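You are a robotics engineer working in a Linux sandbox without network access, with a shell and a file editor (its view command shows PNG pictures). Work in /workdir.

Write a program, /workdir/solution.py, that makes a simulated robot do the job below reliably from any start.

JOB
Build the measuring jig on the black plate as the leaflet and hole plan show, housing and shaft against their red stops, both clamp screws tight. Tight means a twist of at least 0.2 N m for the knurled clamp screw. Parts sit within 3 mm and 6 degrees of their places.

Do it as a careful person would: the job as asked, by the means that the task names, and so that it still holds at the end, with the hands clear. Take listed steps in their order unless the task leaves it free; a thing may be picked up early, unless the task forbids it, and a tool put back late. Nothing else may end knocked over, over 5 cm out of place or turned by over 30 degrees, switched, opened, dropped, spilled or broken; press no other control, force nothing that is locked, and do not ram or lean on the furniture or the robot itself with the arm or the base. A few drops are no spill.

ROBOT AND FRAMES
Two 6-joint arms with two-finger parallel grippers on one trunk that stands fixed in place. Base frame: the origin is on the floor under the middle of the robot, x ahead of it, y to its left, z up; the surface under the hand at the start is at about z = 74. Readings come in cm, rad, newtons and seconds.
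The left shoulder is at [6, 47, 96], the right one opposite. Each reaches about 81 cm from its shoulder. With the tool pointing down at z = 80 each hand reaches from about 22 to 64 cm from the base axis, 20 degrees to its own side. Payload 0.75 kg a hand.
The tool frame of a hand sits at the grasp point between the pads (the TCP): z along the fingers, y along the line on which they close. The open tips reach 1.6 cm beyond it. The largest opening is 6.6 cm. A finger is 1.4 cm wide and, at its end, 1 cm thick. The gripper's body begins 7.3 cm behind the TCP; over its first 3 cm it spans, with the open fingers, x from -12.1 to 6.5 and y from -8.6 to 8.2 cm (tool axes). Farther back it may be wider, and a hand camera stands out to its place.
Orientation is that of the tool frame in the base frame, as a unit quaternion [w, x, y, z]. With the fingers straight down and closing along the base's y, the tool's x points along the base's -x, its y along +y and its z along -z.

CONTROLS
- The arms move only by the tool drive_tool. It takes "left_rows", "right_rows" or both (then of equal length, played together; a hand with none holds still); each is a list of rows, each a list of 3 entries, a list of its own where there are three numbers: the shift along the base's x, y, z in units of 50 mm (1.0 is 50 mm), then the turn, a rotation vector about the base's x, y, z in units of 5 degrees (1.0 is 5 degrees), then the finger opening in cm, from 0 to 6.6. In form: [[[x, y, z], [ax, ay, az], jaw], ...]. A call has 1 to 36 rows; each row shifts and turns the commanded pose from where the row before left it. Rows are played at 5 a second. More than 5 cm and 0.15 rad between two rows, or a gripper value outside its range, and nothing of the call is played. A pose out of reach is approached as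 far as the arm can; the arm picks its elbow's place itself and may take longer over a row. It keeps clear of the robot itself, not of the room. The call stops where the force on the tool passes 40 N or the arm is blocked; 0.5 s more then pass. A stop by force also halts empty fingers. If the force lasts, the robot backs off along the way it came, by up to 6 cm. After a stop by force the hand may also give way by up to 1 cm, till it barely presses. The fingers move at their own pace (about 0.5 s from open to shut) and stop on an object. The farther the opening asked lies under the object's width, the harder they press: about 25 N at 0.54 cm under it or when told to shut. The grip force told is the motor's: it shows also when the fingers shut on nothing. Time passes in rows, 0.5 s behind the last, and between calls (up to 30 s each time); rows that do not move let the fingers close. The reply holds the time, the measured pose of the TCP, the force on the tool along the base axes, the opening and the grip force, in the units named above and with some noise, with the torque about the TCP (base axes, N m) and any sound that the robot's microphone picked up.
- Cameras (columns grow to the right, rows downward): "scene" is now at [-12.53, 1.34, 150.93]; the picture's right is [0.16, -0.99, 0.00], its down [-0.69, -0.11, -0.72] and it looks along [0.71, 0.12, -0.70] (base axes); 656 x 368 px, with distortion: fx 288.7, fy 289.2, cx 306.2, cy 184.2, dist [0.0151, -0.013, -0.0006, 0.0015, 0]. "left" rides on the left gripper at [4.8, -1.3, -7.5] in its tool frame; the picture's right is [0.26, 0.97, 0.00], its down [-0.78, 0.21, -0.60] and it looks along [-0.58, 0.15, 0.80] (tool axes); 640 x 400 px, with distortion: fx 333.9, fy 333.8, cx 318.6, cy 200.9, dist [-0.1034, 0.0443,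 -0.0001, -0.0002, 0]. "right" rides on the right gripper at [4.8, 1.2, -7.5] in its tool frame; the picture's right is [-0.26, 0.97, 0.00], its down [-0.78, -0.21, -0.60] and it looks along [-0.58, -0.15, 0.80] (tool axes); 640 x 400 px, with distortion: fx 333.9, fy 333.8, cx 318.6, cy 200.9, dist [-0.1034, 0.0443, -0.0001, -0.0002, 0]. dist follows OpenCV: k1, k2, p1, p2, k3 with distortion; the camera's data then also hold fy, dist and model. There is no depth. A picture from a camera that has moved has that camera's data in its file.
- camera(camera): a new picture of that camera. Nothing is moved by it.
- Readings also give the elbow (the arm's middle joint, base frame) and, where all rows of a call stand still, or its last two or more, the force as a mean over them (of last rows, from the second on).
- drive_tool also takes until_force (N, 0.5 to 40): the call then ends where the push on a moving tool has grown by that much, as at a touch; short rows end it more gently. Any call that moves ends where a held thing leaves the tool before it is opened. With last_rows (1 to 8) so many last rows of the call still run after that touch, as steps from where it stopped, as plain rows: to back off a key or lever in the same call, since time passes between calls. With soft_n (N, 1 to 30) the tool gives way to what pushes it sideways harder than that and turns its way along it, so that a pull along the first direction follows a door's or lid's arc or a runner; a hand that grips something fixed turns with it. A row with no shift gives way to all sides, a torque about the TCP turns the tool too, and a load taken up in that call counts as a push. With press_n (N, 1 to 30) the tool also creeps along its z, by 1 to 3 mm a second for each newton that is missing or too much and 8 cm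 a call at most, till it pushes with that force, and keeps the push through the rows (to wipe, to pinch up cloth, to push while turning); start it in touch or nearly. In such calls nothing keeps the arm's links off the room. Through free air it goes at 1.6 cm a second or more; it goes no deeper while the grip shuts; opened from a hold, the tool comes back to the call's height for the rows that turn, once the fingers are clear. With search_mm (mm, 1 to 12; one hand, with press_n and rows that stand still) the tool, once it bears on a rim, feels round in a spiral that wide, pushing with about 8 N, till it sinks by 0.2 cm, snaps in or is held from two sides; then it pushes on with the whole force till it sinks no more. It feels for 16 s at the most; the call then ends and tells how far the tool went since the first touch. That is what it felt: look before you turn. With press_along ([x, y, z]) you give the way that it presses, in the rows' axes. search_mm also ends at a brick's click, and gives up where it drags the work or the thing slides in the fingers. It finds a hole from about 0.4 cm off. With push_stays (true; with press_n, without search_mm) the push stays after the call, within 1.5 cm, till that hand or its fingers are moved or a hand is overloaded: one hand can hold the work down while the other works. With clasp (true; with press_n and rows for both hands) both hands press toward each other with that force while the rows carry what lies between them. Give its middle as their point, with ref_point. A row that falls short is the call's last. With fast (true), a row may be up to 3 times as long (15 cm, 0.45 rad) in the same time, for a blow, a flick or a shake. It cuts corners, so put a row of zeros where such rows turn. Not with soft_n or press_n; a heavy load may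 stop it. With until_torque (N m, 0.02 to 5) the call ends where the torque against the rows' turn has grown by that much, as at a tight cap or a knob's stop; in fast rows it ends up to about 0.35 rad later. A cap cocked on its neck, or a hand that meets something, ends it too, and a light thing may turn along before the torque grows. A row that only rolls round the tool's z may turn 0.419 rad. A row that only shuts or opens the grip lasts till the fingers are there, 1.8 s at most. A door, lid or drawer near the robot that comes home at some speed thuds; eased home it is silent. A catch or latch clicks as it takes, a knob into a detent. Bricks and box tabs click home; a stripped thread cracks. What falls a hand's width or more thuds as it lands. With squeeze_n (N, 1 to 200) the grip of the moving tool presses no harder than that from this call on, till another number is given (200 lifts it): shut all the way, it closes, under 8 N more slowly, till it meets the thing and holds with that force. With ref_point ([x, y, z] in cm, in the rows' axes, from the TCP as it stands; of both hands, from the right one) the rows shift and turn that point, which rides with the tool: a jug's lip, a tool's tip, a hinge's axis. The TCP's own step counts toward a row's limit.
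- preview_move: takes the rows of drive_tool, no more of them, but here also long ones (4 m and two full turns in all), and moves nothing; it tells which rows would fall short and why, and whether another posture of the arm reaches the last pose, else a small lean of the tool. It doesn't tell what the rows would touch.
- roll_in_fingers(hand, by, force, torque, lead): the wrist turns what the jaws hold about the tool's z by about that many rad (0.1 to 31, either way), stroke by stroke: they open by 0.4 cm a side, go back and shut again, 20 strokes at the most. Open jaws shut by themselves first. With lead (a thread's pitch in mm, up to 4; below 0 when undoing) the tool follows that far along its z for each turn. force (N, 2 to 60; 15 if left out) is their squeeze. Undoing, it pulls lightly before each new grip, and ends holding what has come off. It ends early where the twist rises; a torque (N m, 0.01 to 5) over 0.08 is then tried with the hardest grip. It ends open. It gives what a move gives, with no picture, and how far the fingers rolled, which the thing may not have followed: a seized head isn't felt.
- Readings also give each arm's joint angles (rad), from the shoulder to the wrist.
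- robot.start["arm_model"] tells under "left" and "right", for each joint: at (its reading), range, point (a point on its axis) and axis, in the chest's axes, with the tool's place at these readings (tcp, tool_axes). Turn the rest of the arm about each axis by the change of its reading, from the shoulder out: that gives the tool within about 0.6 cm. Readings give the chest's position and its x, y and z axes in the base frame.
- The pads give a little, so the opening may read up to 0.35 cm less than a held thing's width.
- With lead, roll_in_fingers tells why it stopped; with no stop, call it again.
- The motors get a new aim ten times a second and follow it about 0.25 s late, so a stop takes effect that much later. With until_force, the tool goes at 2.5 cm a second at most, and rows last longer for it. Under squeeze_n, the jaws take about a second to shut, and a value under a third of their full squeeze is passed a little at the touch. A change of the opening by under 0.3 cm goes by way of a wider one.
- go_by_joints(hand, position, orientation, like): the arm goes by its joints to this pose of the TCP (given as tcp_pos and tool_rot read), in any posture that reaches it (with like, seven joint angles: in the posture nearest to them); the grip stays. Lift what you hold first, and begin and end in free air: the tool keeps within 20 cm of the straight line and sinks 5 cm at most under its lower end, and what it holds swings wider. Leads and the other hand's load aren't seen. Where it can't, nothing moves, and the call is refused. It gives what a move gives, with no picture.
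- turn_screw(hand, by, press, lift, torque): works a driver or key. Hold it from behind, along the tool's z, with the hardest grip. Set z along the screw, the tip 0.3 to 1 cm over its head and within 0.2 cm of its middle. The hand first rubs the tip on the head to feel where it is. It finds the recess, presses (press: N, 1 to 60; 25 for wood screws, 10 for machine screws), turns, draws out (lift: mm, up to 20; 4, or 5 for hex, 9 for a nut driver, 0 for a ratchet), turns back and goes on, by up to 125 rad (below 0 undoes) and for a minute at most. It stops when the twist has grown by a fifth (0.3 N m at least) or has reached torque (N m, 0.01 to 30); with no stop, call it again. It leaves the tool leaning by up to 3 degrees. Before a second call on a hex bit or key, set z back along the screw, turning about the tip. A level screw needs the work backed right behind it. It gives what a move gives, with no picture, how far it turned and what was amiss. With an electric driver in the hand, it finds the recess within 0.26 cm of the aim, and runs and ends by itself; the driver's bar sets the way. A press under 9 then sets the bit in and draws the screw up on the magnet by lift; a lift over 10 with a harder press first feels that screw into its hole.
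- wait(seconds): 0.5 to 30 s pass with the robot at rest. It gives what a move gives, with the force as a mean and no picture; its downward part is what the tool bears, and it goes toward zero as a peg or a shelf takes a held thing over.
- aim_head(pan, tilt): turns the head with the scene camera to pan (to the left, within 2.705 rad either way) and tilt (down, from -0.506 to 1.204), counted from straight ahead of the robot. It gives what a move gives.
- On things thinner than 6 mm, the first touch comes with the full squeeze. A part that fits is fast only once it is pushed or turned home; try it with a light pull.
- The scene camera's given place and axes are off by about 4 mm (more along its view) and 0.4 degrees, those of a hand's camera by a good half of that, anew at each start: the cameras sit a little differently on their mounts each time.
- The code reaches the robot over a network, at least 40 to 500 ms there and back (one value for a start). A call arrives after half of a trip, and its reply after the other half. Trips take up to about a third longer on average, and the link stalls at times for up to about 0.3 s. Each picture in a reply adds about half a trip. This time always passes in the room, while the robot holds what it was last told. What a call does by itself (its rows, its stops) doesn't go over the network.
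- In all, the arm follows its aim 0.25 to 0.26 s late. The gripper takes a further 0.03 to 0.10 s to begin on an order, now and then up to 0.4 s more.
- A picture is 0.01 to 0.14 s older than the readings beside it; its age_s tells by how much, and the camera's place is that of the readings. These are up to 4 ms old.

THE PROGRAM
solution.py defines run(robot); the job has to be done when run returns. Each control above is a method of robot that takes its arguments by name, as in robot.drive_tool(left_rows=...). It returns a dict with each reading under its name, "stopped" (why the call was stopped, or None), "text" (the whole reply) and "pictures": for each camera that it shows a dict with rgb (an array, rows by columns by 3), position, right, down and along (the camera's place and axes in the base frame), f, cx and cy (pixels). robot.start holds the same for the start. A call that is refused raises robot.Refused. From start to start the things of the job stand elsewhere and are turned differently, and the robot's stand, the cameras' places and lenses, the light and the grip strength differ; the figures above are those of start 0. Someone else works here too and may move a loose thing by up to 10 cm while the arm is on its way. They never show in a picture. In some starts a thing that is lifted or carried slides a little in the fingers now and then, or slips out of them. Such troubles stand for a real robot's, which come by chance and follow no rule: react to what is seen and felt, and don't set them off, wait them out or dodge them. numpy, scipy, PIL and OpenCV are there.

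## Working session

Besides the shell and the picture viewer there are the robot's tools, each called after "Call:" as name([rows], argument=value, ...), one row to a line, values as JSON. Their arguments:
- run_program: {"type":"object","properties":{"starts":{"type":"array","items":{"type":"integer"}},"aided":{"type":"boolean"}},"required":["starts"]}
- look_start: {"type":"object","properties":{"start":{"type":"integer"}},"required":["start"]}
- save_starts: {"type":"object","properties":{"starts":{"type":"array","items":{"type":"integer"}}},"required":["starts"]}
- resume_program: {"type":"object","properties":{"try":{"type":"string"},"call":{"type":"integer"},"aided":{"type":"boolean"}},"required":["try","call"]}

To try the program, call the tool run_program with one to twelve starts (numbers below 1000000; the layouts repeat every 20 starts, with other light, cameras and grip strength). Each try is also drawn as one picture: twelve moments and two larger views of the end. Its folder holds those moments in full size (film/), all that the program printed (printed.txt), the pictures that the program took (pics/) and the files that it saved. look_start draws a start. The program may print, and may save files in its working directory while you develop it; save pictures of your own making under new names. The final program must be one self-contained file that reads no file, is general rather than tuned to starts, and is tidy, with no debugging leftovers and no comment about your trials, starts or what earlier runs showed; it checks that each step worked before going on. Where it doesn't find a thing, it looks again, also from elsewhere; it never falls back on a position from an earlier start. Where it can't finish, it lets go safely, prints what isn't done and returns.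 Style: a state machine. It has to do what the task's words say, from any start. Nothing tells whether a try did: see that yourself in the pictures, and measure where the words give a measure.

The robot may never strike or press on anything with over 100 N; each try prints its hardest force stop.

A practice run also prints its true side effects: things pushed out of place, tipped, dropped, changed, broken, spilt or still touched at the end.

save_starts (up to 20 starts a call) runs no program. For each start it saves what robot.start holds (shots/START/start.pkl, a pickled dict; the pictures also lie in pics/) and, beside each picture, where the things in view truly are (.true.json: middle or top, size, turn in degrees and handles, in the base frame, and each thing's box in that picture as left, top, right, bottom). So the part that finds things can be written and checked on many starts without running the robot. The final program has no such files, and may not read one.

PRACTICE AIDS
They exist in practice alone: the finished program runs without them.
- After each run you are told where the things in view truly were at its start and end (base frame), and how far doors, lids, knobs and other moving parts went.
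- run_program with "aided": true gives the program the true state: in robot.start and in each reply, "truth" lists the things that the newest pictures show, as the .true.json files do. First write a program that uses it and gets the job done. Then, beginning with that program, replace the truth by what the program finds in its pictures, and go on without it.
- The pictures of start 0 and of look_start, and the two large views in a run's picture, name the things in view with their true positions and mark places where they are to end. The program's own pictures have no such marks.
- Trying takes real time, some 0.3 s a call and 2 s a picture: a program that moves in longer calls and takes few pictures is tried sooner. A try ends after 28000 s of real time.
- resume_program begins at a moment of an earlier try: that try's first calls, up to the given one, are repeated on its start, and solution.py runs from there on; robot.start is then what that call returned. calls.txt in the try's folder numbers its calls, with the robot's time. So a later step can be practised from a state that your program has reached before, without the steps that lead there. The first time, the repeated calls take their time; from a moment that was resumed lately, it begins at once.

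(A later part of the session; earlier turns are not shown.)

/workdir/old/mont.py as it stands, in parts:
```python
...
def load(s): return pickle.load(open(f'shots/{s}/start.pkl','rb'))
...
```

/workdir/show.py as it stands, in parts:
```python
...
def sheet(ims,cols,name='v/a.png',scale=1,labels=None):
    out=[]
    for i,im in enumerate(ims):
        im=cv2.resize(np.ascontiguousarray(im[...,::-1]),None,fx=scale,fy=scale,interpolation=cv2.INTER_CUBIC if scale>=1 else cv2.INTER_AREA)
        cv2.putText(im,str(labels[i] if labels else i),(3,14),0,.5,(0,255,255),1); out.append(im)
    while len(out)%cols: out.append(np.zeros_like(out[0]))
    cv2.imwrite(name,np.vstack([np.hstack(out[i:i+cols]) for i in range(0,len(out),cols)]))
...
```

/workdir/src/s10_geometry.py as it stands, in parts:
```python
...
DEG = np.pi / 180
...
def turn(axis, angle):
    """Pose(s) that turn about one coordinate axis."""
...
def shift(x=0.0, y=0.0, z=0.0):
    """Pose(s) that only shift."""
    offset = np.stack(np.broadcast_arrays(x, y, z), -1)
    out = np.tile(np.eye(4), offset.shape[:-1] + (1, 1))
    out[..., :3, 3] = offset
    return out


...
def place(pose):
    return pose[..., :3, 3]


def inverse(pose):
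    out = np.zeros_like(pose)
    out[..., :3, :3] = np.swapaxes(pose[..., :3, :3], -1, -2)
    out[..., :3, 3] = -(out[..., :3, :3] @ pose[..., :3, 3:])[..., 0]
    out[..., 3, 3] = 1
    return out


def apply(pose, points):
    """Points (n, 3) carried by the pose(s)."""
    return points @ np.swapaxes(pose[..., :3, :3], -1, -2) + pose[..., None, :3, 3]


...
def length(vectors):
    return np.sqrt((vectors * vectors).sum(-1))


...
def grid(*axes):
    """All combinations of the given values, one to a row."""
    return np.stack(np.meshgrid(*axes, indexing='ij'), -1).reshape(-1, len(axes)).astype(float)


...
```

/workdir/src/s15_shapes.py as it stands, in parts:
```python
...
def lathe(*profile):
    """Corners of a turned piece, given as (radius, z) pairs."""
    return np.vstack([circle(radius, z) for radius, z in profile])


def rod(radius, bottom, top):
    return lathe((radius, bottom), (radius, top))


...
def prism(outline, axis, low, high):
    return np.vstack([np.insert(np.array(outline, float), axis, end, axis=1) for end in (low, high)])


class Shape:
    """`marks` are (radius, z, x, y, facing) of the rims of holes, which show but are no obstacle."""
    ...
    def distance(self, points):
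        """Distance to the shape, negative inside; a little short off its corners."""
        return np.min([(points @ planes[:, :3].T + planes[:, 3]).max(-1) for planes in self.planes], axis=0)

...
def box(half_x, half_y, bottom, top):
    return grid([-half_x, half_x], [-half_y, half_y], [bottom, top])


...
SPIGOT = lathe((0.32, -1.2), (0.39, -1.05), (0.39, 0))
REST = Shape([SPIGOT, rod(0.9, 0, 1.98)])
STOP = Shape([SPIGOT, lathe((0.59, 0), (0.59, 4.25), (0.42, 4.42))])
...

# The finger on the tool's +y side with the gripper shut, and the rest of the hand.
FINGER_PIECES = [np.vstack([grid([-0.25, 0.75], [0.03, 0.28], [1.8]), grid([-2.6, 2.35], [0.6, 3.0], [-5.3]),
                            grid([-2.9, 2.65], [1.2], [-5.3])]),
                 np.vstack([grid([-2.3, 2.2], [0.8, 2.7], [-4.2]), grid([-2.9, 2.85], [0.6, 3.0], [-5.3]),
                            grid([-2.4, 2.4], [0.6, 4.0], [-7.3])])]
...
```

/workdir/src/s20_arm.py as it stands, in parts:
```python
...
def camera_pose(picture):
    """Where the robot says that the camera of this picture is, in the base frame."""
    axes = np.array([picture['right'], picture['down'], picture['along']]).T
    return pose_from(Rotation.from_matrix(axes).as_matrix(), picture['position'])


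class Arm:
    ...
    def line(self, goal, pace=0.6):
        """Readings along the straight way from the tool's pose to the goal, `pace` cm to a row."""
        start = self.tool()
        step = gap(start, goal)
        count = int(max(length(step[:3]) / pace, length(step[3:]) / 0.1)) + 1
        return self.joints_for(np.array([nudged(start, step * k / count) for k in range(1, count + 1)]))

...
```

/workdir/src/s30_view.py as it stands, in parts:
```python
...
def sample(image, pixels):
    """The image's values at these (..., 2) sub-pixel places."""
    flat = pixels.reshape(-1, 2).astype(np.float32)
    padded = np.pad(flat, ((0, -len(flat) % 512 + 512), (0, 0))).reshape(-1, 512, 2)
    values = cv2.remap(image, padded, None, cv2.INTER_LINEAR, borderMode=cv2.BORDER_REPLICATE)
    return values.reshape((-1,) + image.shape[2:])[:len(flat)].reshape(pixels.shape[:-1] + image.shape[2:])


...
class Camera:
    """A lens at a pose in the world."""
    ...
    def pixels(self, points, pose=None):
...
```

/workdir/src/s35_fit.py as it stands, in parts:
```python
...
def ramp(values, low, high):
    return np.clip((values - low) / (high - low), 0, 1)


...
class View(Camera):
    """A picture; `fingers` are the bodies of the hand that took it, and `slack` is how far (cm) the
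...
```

Call:
run_program(starts=[0], aided=true)

```text
start 0: the program ran to its end; ended at 58 s after 63 calls; force stops 0; side effects: none; picture: runs/010_start0/film.png
truly, at the start (base frame, cm): blue rest post middle [29.5, 18.0, 75.6], turned -150.0 degrees; blue rest post middle [34.1, 18.3, 75.6], turned 170.0 degrees; blue rest post middle [32.1, 22.2, 75.6], turned 133.0 degrees; red stop pin middle [37.6, 35.0, 77.7], turned -90.0 degrees; red stop pin middle [43.2, 29.6, 77.7], turned -82.0 degrees; red stop pin middle [48.8, 40.4, 77.7], turned -74.0 degrees; red stop pin middle [54.4, 35.0, 77.7], turned -66.0 degrees; green heel post middle [34.0, 3.1, 76.5], turned -118.0 degrees; green heel post middle [40.2, 22.7, 76.5], turned 110.0 degrees; steel vee block middle [55.0, 50.3, 76.1], turned 138.0 degrees; steel vee block middle [62.9, 25.6, 76.1], turned -178.0 degrees; white reference ball middle [31.1, 12.5, 77.3], turned -119.0 degrees; aluminium bearing housing middle [40.8, -23.1, 75.4], turned -153.0 degrees; brass shaft middle [49.9, -38.1, 75.2], turned -57.0 degrees; yellow clamp strap middle [33.0, -35.6, 74.5], turned -77.0 degrees; yellow clamp strap middle [52.5, -14.1, 74.5], turned 19.0 degrees
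truly, at the end (base frame, cm): blue rest post middle [29.5, 18.0, 75.6], turned -150.0 degrees; blue rest post middle [34.1, 18.3, 75.6], turned 170.0 degrees; blue rest post middle [32.1, 22.2, 75.6], turned 133.0 degrees; red stop pin middle [37.6, 35.0, 77.7], turned -90.0 degrees; red stop pin middle [43.2, 29.6, 77.7], turned -82.0 degrees; red stop pin middle [48.8, 40.4, 77.7], turned -74.0 degrees; red stop pin middle [54.4, 35.0, 77.7], turned -66.0 degrees; green heel post middle [34.0, 3.1, 76.5], turned -118.0 degrees; green heel post middle [40.2, 22.7, 76.5], turned 110.0 degrees; steel vee block middle [55.0, 50.3, 76.1], turned 138.0 degrees; steel vee block middle [62.9, 25.6, 76.1], turned -178.0 degrees; white reference ball middle [31.1, 12.5, 77.3], turned -119.0 degrees; aluminium bearing housing middle [40.8, -23.1, 75.4], turned -153.0 degrees; brass shaft middle [49.9, -38.1, 75.2], turned -57.0 degrees; yellow clamp strap middle [33.0, -35.6, 74.5], turned -77.0 degrees; yellow clamp strap middle [52.5, -14.1, 74.5], turned 19.0 degrees
4 [ -1.   0.   0.   0.   0.   0.   7.   0.   7.   0.   0.   0.   0.   1.   2.   0.   0.   0. -12.] others [ 2.  2.  5.  3. 12.  3.] [ -0. -12.  -4.  -4.  -2.   6.] 0.863157894736842
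0 [ 0.  0.  1.  0.  0.  2.  2.  0.  0.  0.  0.  0. -2.  0.] others [2. 2. 2. 2. 2. 3.] [ -3. -13.  -9.   0.   2.   4.] 0.8642857142857144
2 [ 2.  0.  0.  2.  1.  7.  2.  0. -2.  0. -2. -1.] others [2. 2. 7. 4. 4. 7.] [ -2. -15. -15.   3.   2.  -2.] 0.875
1 [ 1.  0.  0.  2.  0.  2.  0.  0.  0.  0.  0.  0. -2. -5. -4.] others [ 1.  5.  7.  7. 12.  3.] [ -2. -52.  -1.   4.  -9.   0.] 0.8666666666666667
oment: [-0.02, 0.0, -0.02]
right_opening: 6.6
right_grip_force: 0.1
right_joint angles: [0.944, 0.483, 0.0, 1.009, 0.0, 1.663, 0.944]
right_elbow: [17.18, -31.56, 119.59]
chest position: [0.0, 0.01, 95.97]
chest axes: [[1.0, 0.0, 0.0], [0.0, 1.0, 0.0], [0.0, 0.0, 1.0]]
head pan, tilt: [0.162, 0.771]
```

```bash
cd /workdir
cat > t.py <<'E'
from dv import *
ims=[]
for k in (2,3,11,16):
    s=pickle.load(open('shots/%d/start.pkl'%k,'rb')); ims.append(s['pictures']['scene']['rgb'])
sheet(ims,2,'v/a.png')
E
python3 t.py
```

```text
(no output)
```

View /workdir/v/a.png

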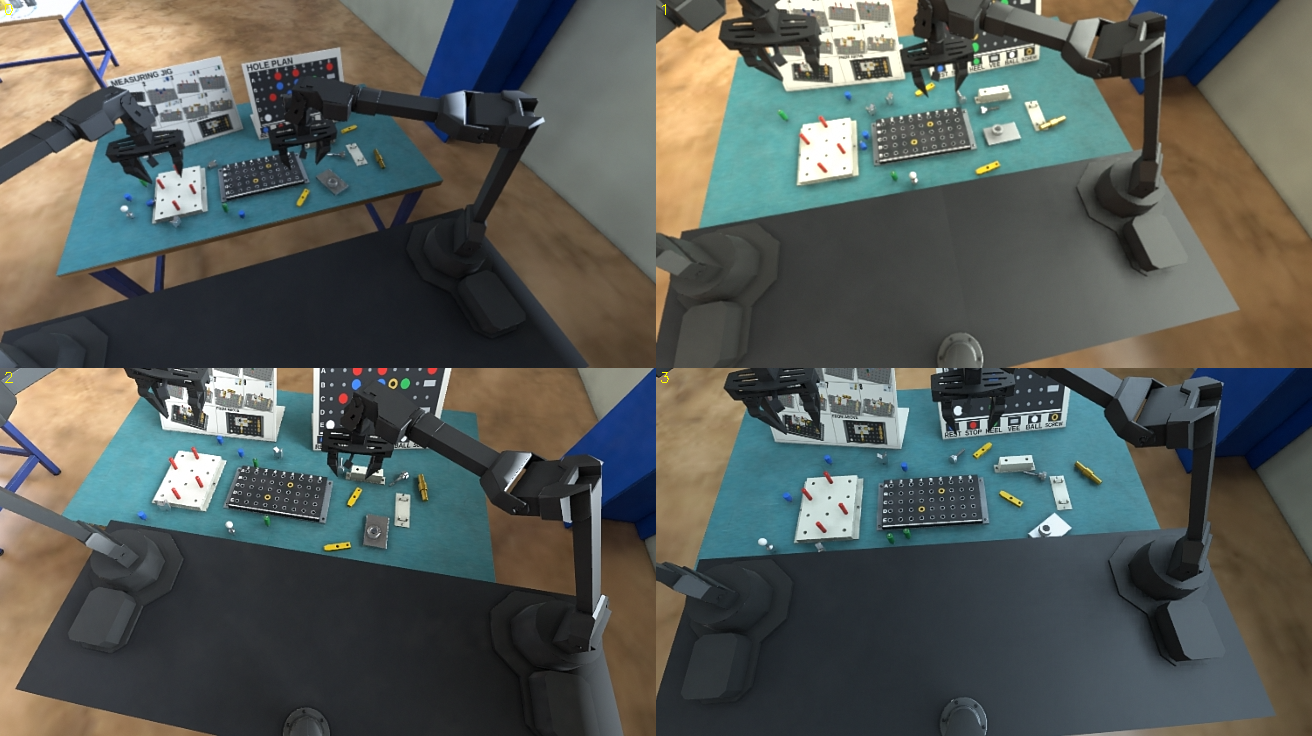

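```bash
cd /workdir && cat > t.py <<'E'
from dv import *
ims=[]
for k,(x0,y0) in ((0,(185,70)),(2,(90,30))):
    s=pickle.load(open('shots/%d/start.pkl'%k,'rb')); im=cv2.resize(s['pictures']['scene']['rgb'][y0:y0+135,x0:x0+300],None,fx=4,fy=4,interpolation=cv2.INTER_CUBIC)
    for x in range(0,300,20): cv2.putText(im,str(x+x0),(x*4+2,534),0,.4,(255,255,0)); cv2.line(im,(x*4+2,520),(x*4+2,540),(255,255,0))
    ims.append(im)
sheet(ims,1,'v/a.png')
E
python3 t.py
```

```text
(no output)
```

View /workdir/v/a.png

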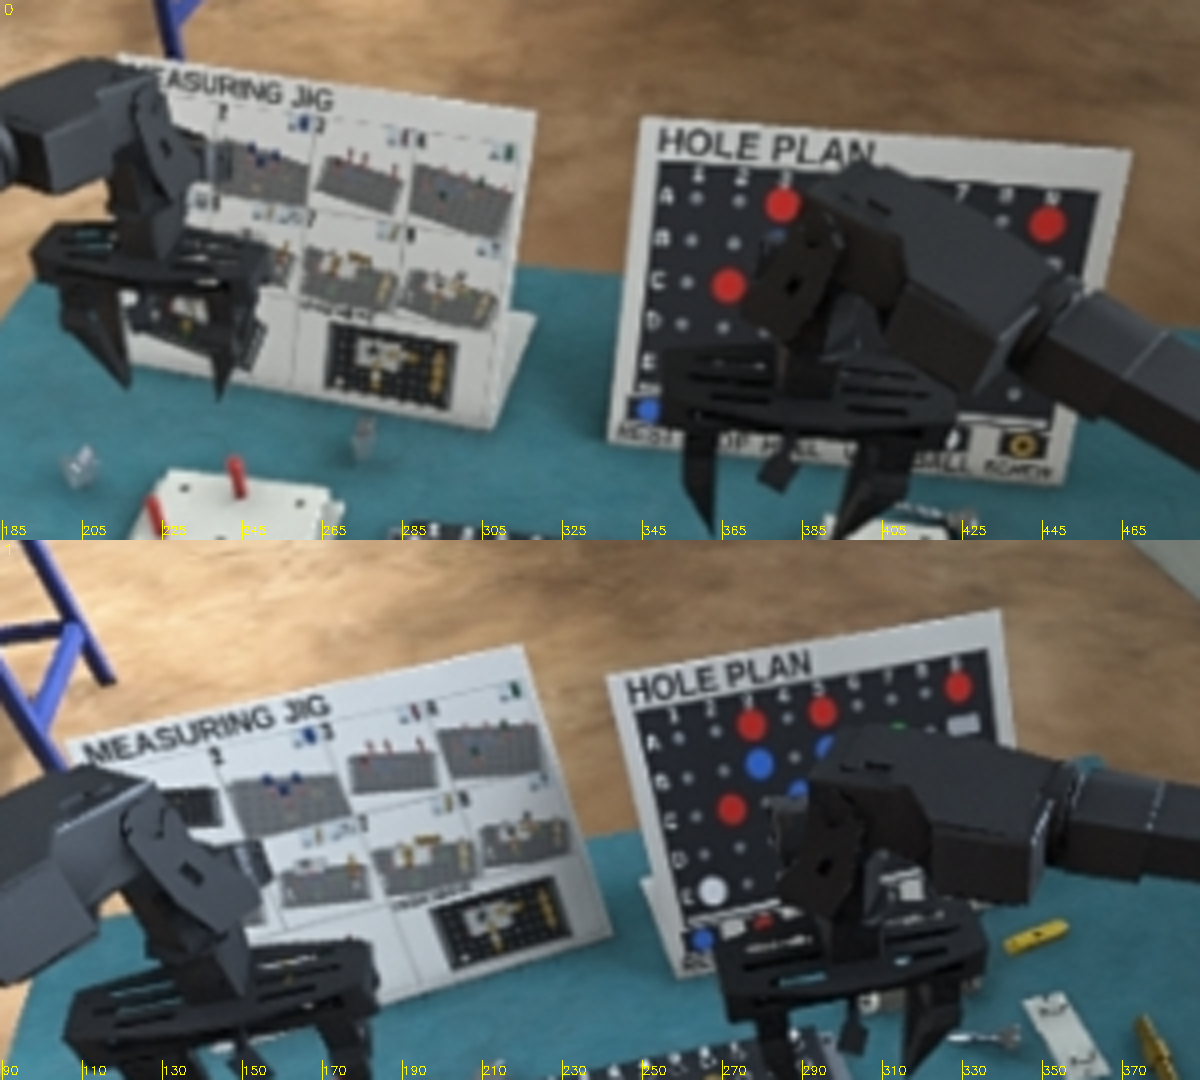

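```bash
cd /workdir && cat > t.py <<'E'
from dv import *
C={}
for k in (0,2):
    p=pickle.load(open('shots/%d/start.pkl'%k,'rb'))['pictures']['scene']; C[k]=Camera(p,shift(z=-74)@camera_pose(p))
off={0:(185,70),2:(90,30)}
obs=[(0,0,dict(TL=(118,53),TR=(537,112),BR=(493,428),KR=(538,316))),(0,1,dict(TL=(644,116),TR=(1132,150),BL=(608,440),BR=(1064,485))),
     (2,0,dict(TL=(65,197),TR=(522,104),BR=(613,396))),(2,1,dict(TL=(607,136),TR=(1000,69),BL=(680,438),KL=(640,339)))]
def res(x):
    out=[]
    for i,(k,s,d) in enumerate(obs):
        w,h,b,kk=x[4*s:4*s+4]; P=shift(x[8+3*i],x[9+3*i],0)@turn(Z,x[10+3*i])
        for n,u in d.items():
            y=w/2*(1 if n[1]=='L' else -1); pt={'T':(b,y,h),'B':(0,y,0),'K':(kk,y,0)}[n[0]]
            out+=list(C[k].pixels(apply(P,np.array([pt],float)))[0]-(np.array(u)/4-.375+off[k]))
    return out
f=least_squares(res,[40,28,8,15]*2+[70,30,0,70,-20,0]*2); print(f.x,np.std(f.fun))
E
python3 t.py
```

```text
[ 41.71  26.44  14.07  18.68  42.13  25.88  15.35  19.01  72.03  34.84  -0.11  70.24 -18.33   0.01  83.24  17.96   0.15  78.39 -29.55   0.06] 0.19518953836491829
```

```bash
cd /workdir
python3 - <<'E'
s=open('/workdir/src/s15_shapes.py').read()
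s=s.replace('''def rod(radius, bottom, top):
    return lathe((radius, bottom), (radius, top))
''','''def rod(radius, bottom, top, chamfer=0.0):
    return lathe((radius - chamfer, bottom), (radius, bottom + chamfer), (radius, top - chamfer), (radius - chamfer, top))
''')
s=s.replace("REST = Shape([SPIGOT, rod(0.9, 0, 1.98)])","REST = Shape([SPIGOT, rod(0.9, 0, 2.0, 0.07)])")
i=s.index("# The finger on the tool's +y")
s=s[:i]+'''# What stays where it is. The plate's origin is on its top, that of the others on the table.
TABLE = -2.0
PLATE = Shape([box(8.25, 14.3, TABLE, 0), box(8.25, 16.4, TABLE, TABLE + 0.35)], spacing=1.0)
PIN_RACK = Shape([box(10.65, 7.6, 0, 2.1), box(10.65, 9.0, 0, 0.4)], spacing=0.8)
SCREW_RACK = Shape([box(1.5, 5.05, 0, 3.75), box(1.5, 6.6, 0, 0.4)], spacing=0.5)
CRADLE = Shape([box(6.2, 2.2, 0, 0.25)] + [box(0.45, 0.3, 0.25, 1.55) + at for at in grid([-3.8, 3.8], [-1.15, 1.15], [0])],
               spacing=0.5)
SHEET = Shape([prism([(0, 0), (14.85, 25.9), (15.5, 25.9), (19, 0)], Y, -21, 21)], spacing=3.0)

# The robot's own deck (base frame) and the foot of an arm (frame of its shoulder).
DECK = Shape([grid([-45, 18.5], [-68, 68], [76, 83.3])], spacing=10.0)
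TURRET = Shape([rod(9.5, -13, 4)], spacing=5.0)

'''+s[i:]
s+='''

def hull_points(corners, spacing):
    """Points all over the faces of a convex piece, about `spacing` apart."""
    hull, points = ConvexHull(corners), []
    for a, b, c in hull.points[hull.simplices]:
        shares = grid(*[np.linspace(0, 1, int(2 * max(length(b - a), length(c - a)) / spacing) + 2)] * 2)
        points.append(a + shares[shares.sum(1) < 1.001] @ [b - a, c - a])
    points = np.vstack([hull.points[hull.vertices]] + points)
    first = np.unique((points / spacing).round(), axis=0, return_index=True)[1]
    return points[np.union1d(first, np.arange(len(hull.vertices)))]


FINGER_POINTS = np.vstack([hull_points(FINGER_PIECES[0], 0.7), hull_points(FINGER_PIECES[1], 1.5)])
PALM_POINTS = np.vstack([hull_points(grid(*sides), spacing) for *sides, spacing in (
    ([-2.7, 2.2], [-8.6, 8.6], [-10, -7.3], 1.6), ([2.2, 6.5], [-2.9, 2.9], [-10.3, -7.3], 1.5),
    ([-12.1, -6.5], [-2.4, 2.4], [-14.3, -9.7], 2.0), ([-6.5, 2.5], [-3.5, 3.5], [-23, -10], 3.5))])


def hand_points(opening):
    """Points on the hand in the tool frame, and the room (cm) that each needs around it."""
    finger = FINGER_POINTS + [0, opening / 2, 0]
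    points = np.vstack([finger, finger * [1, -1, 1], PALM_POINTS])
    return points, np.interp(points[:, Z], [-10, -5, 1.8], [0.9, 0.35, 0.1])


def clearance(poses, points, needs, bodies, floor=TABLE, enough=1.0):
    """For each pose: how much more room than they need its points have, up to `enough`."""
    world = apply(poses, points)
    room = np.minimum(world[..., Z] - floor - needs, enough)
    for shape, pose in bodies:
        corners = apply(pose, shape.corners)
        low, high = corners.min(0) - enough - 1, corners.max(0) + enough + 1
        i, j = np.nonzero((world[..., Z] < high[Z]) & (world[..., Y] > low[Y]) & (world[..., Y] < high[Y]))
        near = (world[i, j, X] > low[X]) & (world[i, j, X] < high[X])
        i, j = i[near], j[near]
        room[i, j] = np.minimum(room[i, j], shape.distance(apply(inverse(pose), world[i, j])) - needs[j])
    return room.min(-1)
'''
open('/workdir/src/s15_shapes.py','w').write(s)
E
cat > src/s40_scene.py <<'E'


# ---------------------------------------------------------------------------------------------
# Colours, and the large things in the head camera's picture
# ---------------------------------------------------------------------------------------------

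def chroma(view):
    """Logarithms of red and of blue against green, and the brightness."""
    logs = np.log(view.smooth + 8)
    return logs[..., 0] - logs[..., 1], logs[..., 2] - logs[..., 1], view.smooth.mean(-1)


def table_cover(view):
    """How surely each pixel shows the table's teal mat."""
    red, blue, _ = chroma(view)
    return ramp(-red, 0.22, 0.36) * ramp(-np.abs(blue), -0.42, -0.28)


def best_pose(view, poses, probes):
    """The pose, among or close to these, that lays each set of probe points on its map."""
    for step in (None, 0.5, 0.2):
        if step:
            moves = grid(*[np.arange(-3, 4) * step] * 3)
            poses = best @ shift(moves[:, 0], moves[:, 1]) @ turn(Z, moves[:, 2] * 2 * DEG)
        scores = np.ones(len(poses))
        for points, image in probes:
            scores = scores * sample(image.astype(np.float32), view.pixels(apply(poses, points))).mean(-1)
            keep = np.argsort(-scores)[:len(poses) // 4 + 300]
            poses, scores = poses[keep], scores[keep]
        best = poses[0]
    return best, scores[0]


def frame_points(half_x, half_y, count):
    """Points round a rectangle."""
    along = np.linspace(-1, 1, count)
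    return np.vstack([grid(along, [-1, 1], [0]), grid([-1, 1], along[1:-1], [0])]) * [half_x, half_y, 0]


def poses_on_table(height):
    spots = grid(np.arange(26, 96, 1.5), np.arange(-60, 61, 1.5), np.arange(-30, 31, 5))
    return shift(spots[:, 0], spots[:, 1], height) @ turn(Z, spots[:, 2] * DEG)


def find_plate(view, table_height):
    """The plate's pose in the view's frame: a dark rectangle with the mat around it. None if unsure."""
    mat, brightness = table_cover(view), chroma(view)[2]
    dark = (1 - mat) * ramp(-brightness / np.median(brightness[mat > 0.5]), -1.7, -1.1)
    probes = [(frame_points(10.6, 19, 4) + [-0.6, 0, -1], mat), (grid([-4.5, 1.5, 4.5], np.arange(-10.5, 11, 6), [0]), dark),
              (frame_points(7.6, 15.4, 9), 1 - mat), (frame_points(9.8, 17.8, 9) + [-0.8, 0, 0], mat)]
    pose, score = best_pose(view, poses_on_table(table_height - TABLE), probes)
    return pose if score > 0.25 else None


def find_sheets(view, table_height):
    """The poses of the leaflet and the hole plan: pale borders that lean back from the mat."""
    mat, (red, blue, brightness) = table_cover(view), chroma(view)
    pale = ramp(-np.hypot(red, blue), -0.35, -0.2) * ramp(brightness / np.median(brightness[mat > 0.5]), 0.7, 1.1)
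    face = turn(Y, -60 * DEG) @ shift(x=14.85)
    probes = [(grid([-1.6], np.linspace(-19, 19, 7), [0]), mat), (apply(face, frame_points(14.0, 20.2, 7)), pale),
              (apply(face, frame_points(15.9, 22.0, 7)), 1 - pale), (apply(face, grid([-13.8, -9, -3], np.linspace(-19, 19, 7), [0])), 1 - mat)]
    poses, sheets = poses_on_table(table_height), []
    for _ in range(2):
        pose, score = best_pose(view, poses, probes)
        if score > 0.12:
            sheets.append(pose)
        poses = poses[length(place(poses) - place(pose)) > 30]
    return sheets
E
cat > t.py <<'E'
from dv import *
import json
ims=[]
cs={2:(56,-5),3:(41,0),4:(41,10),5:(41,10),13:(41,10),17:(41,10),6:(51,0),19:(51,0),10:(56,0),11:(41,20),16:(36,5)}
old=best_pose
def best_pose(*a):
    o=old(*a); print('%.2f'%o[1],place(o[0])[:2].round(0),'%d'%(np.arctan2(o[0][1,0],o[0][0,0])/DEG),end=' | '); return o
for k in range(20):
    p=pickle.load(open('shots/%d/start.pkl'%k,'rb'))['pictures']['scene']; v=View(p,camera_pose(p)); t=time.time()
    print(k,cs.get(k,(46,5)),end=' ');P=find_plate(v,74); S=find_sheets(v,74); print('%.1fs'%(time.time()-t))
print(len(FINGER_POINTS),len(PALM_POINTS))
E
python3 t.py
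```

```text
0 (46, 5) 1.0s
1 (46, 5) 0.8s
2 (56, -5) 0.7s
3 (41, 0) 0.9s
4 (41, 10) 1.0s
5 (41, 10) 0.9s
6 (51, 0) 0.9s
7 (46, 5) 0.9s
8 (46, 5) 1.0s
9 (46, 5) 0.9s
10 (56, 0) 0.9s
11 (41, 20) 0.9s
12 (46, 5) 0.9s
13 (41, 10) 1.0s
14 (46, 5) 0.9s
15 (46, 5) 0.8s
16 (36, 5) 0.9s
17 (41, 10) 0.9s
18 (46, 5) 1.0s
19 (51, 0) 0.9s
233 230
```

```bash
cd /workdir && sed -i 's/^for k in range(20):/import dv; dv.best_pose=best_pose\nfor k in range(20):/' t.py && python3 t.py
```

```text
0 (46, 5) 0.70 [46.  3.] -3 | 0.61 [ 70. -17.] 0 | 0.57 [72. 34.] -7 | 1.1s
1 (46, 5) 0.80 [45.  5.] 0 | 0.76 [68. 35.] -3 | 0.56 [ 69. -21.] -4 | 1.0s
2 (56, -5) 0.70 [55. -6.] -2 | 0.50 [83. 17.] 12 | 0.33 [48.  2.] 3 | 1.1s
3 (41, 0) 0.91 [42.  1.] 0 | 0.61 [70. 24.] -5 | 0.44 [ 67. -27.] 1 | 1.0s
4 (41, 10) 0.83 [42. 11.] 2 | 0.68 [71. 35.] 3 | 0.60 [ 66. -16.] 0 | 0.9s
5 (41, 10) 0.93 [41. 10.] 0 | 0.82 [66. 33.] 14 | 0.75 [ 68. -12.] -8 | 0.8s
6 (51, 0) 0.74 [51. -0.] 3 | 0.40 [ 75. -21.] -5 | 0.35 [75. 32.] -8 | 0.9s
7 (46, 5) 0.85 [46.  5.] 1 | 0.54 [74. 26.] 0 | 0.31 [ 67. -26.] 0 | 0.9s
8 (46, 5) 0.91 [46.  5.] 1 | 0.72 [69. 24.] 2 | 0.63 [ 71. -23.] 3 | 0.9s
9 (46, 5) 0.85 [46.  6.] 2 | 0.90 [76. 28.] -1 | 0.32 [38. 11.] 4 | 0.9s
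10 (56, 0) 0.89 [56. -0.] 0 | 0.34 [47. 12.] 1 | 0.29 [77. 24.] -4 | 0.8s
11 (41, 20) 0.95 [41. 20.] 0 | 0.56 [62. 49.] 2 | 0.51 [66. -7.] 12 | 0.9s
12 (46, 5) 0.88 [46.  5.] 1 | 0.48 [ 73. -19.] -6 | 0.44 [72. 18.] 6 | 1.0s
13 (41, 10) 0.84 [41. 10.] 2 | 0.77 [67. 33.] 3 | 0.27 [29. 20.] 14 | 1.0s
14 (46, 5) 0.79 [46.  5.] -2 | 0.44 [ 76. -20.] 2 | 0.29 [62. 35.] -1 | 1.0s
15 (46, 5) 0.93 [46.  6.] 1 | 0.73 [69. 36.] 10 | 0.32 [38. 11.] 4 | 1.0s
16 (36, 5) 0.96 [36.  5.] 0 | 0.56 [ 63. -20.] 1 | 0.47 [62. 35.] -5 | 0.8s
17 (41, 10) 0.93 [40.  9.] 1 | 0.36 [32. 17.] 4 | 0.43 [54. 42.] -3 | 1.0s
18 (46, 5) 0.87 [46.  4.] 0 | 0.64 [72. 23.] 3 | 0.46 [ 71. -23.] -2 | 1.0s
19 (51, 0) 0.91 [51.  0.] 1 | 0.30 [70. 17.] 0 | 0.27 [44.  1.] 0 | 0.9s
233 230
```

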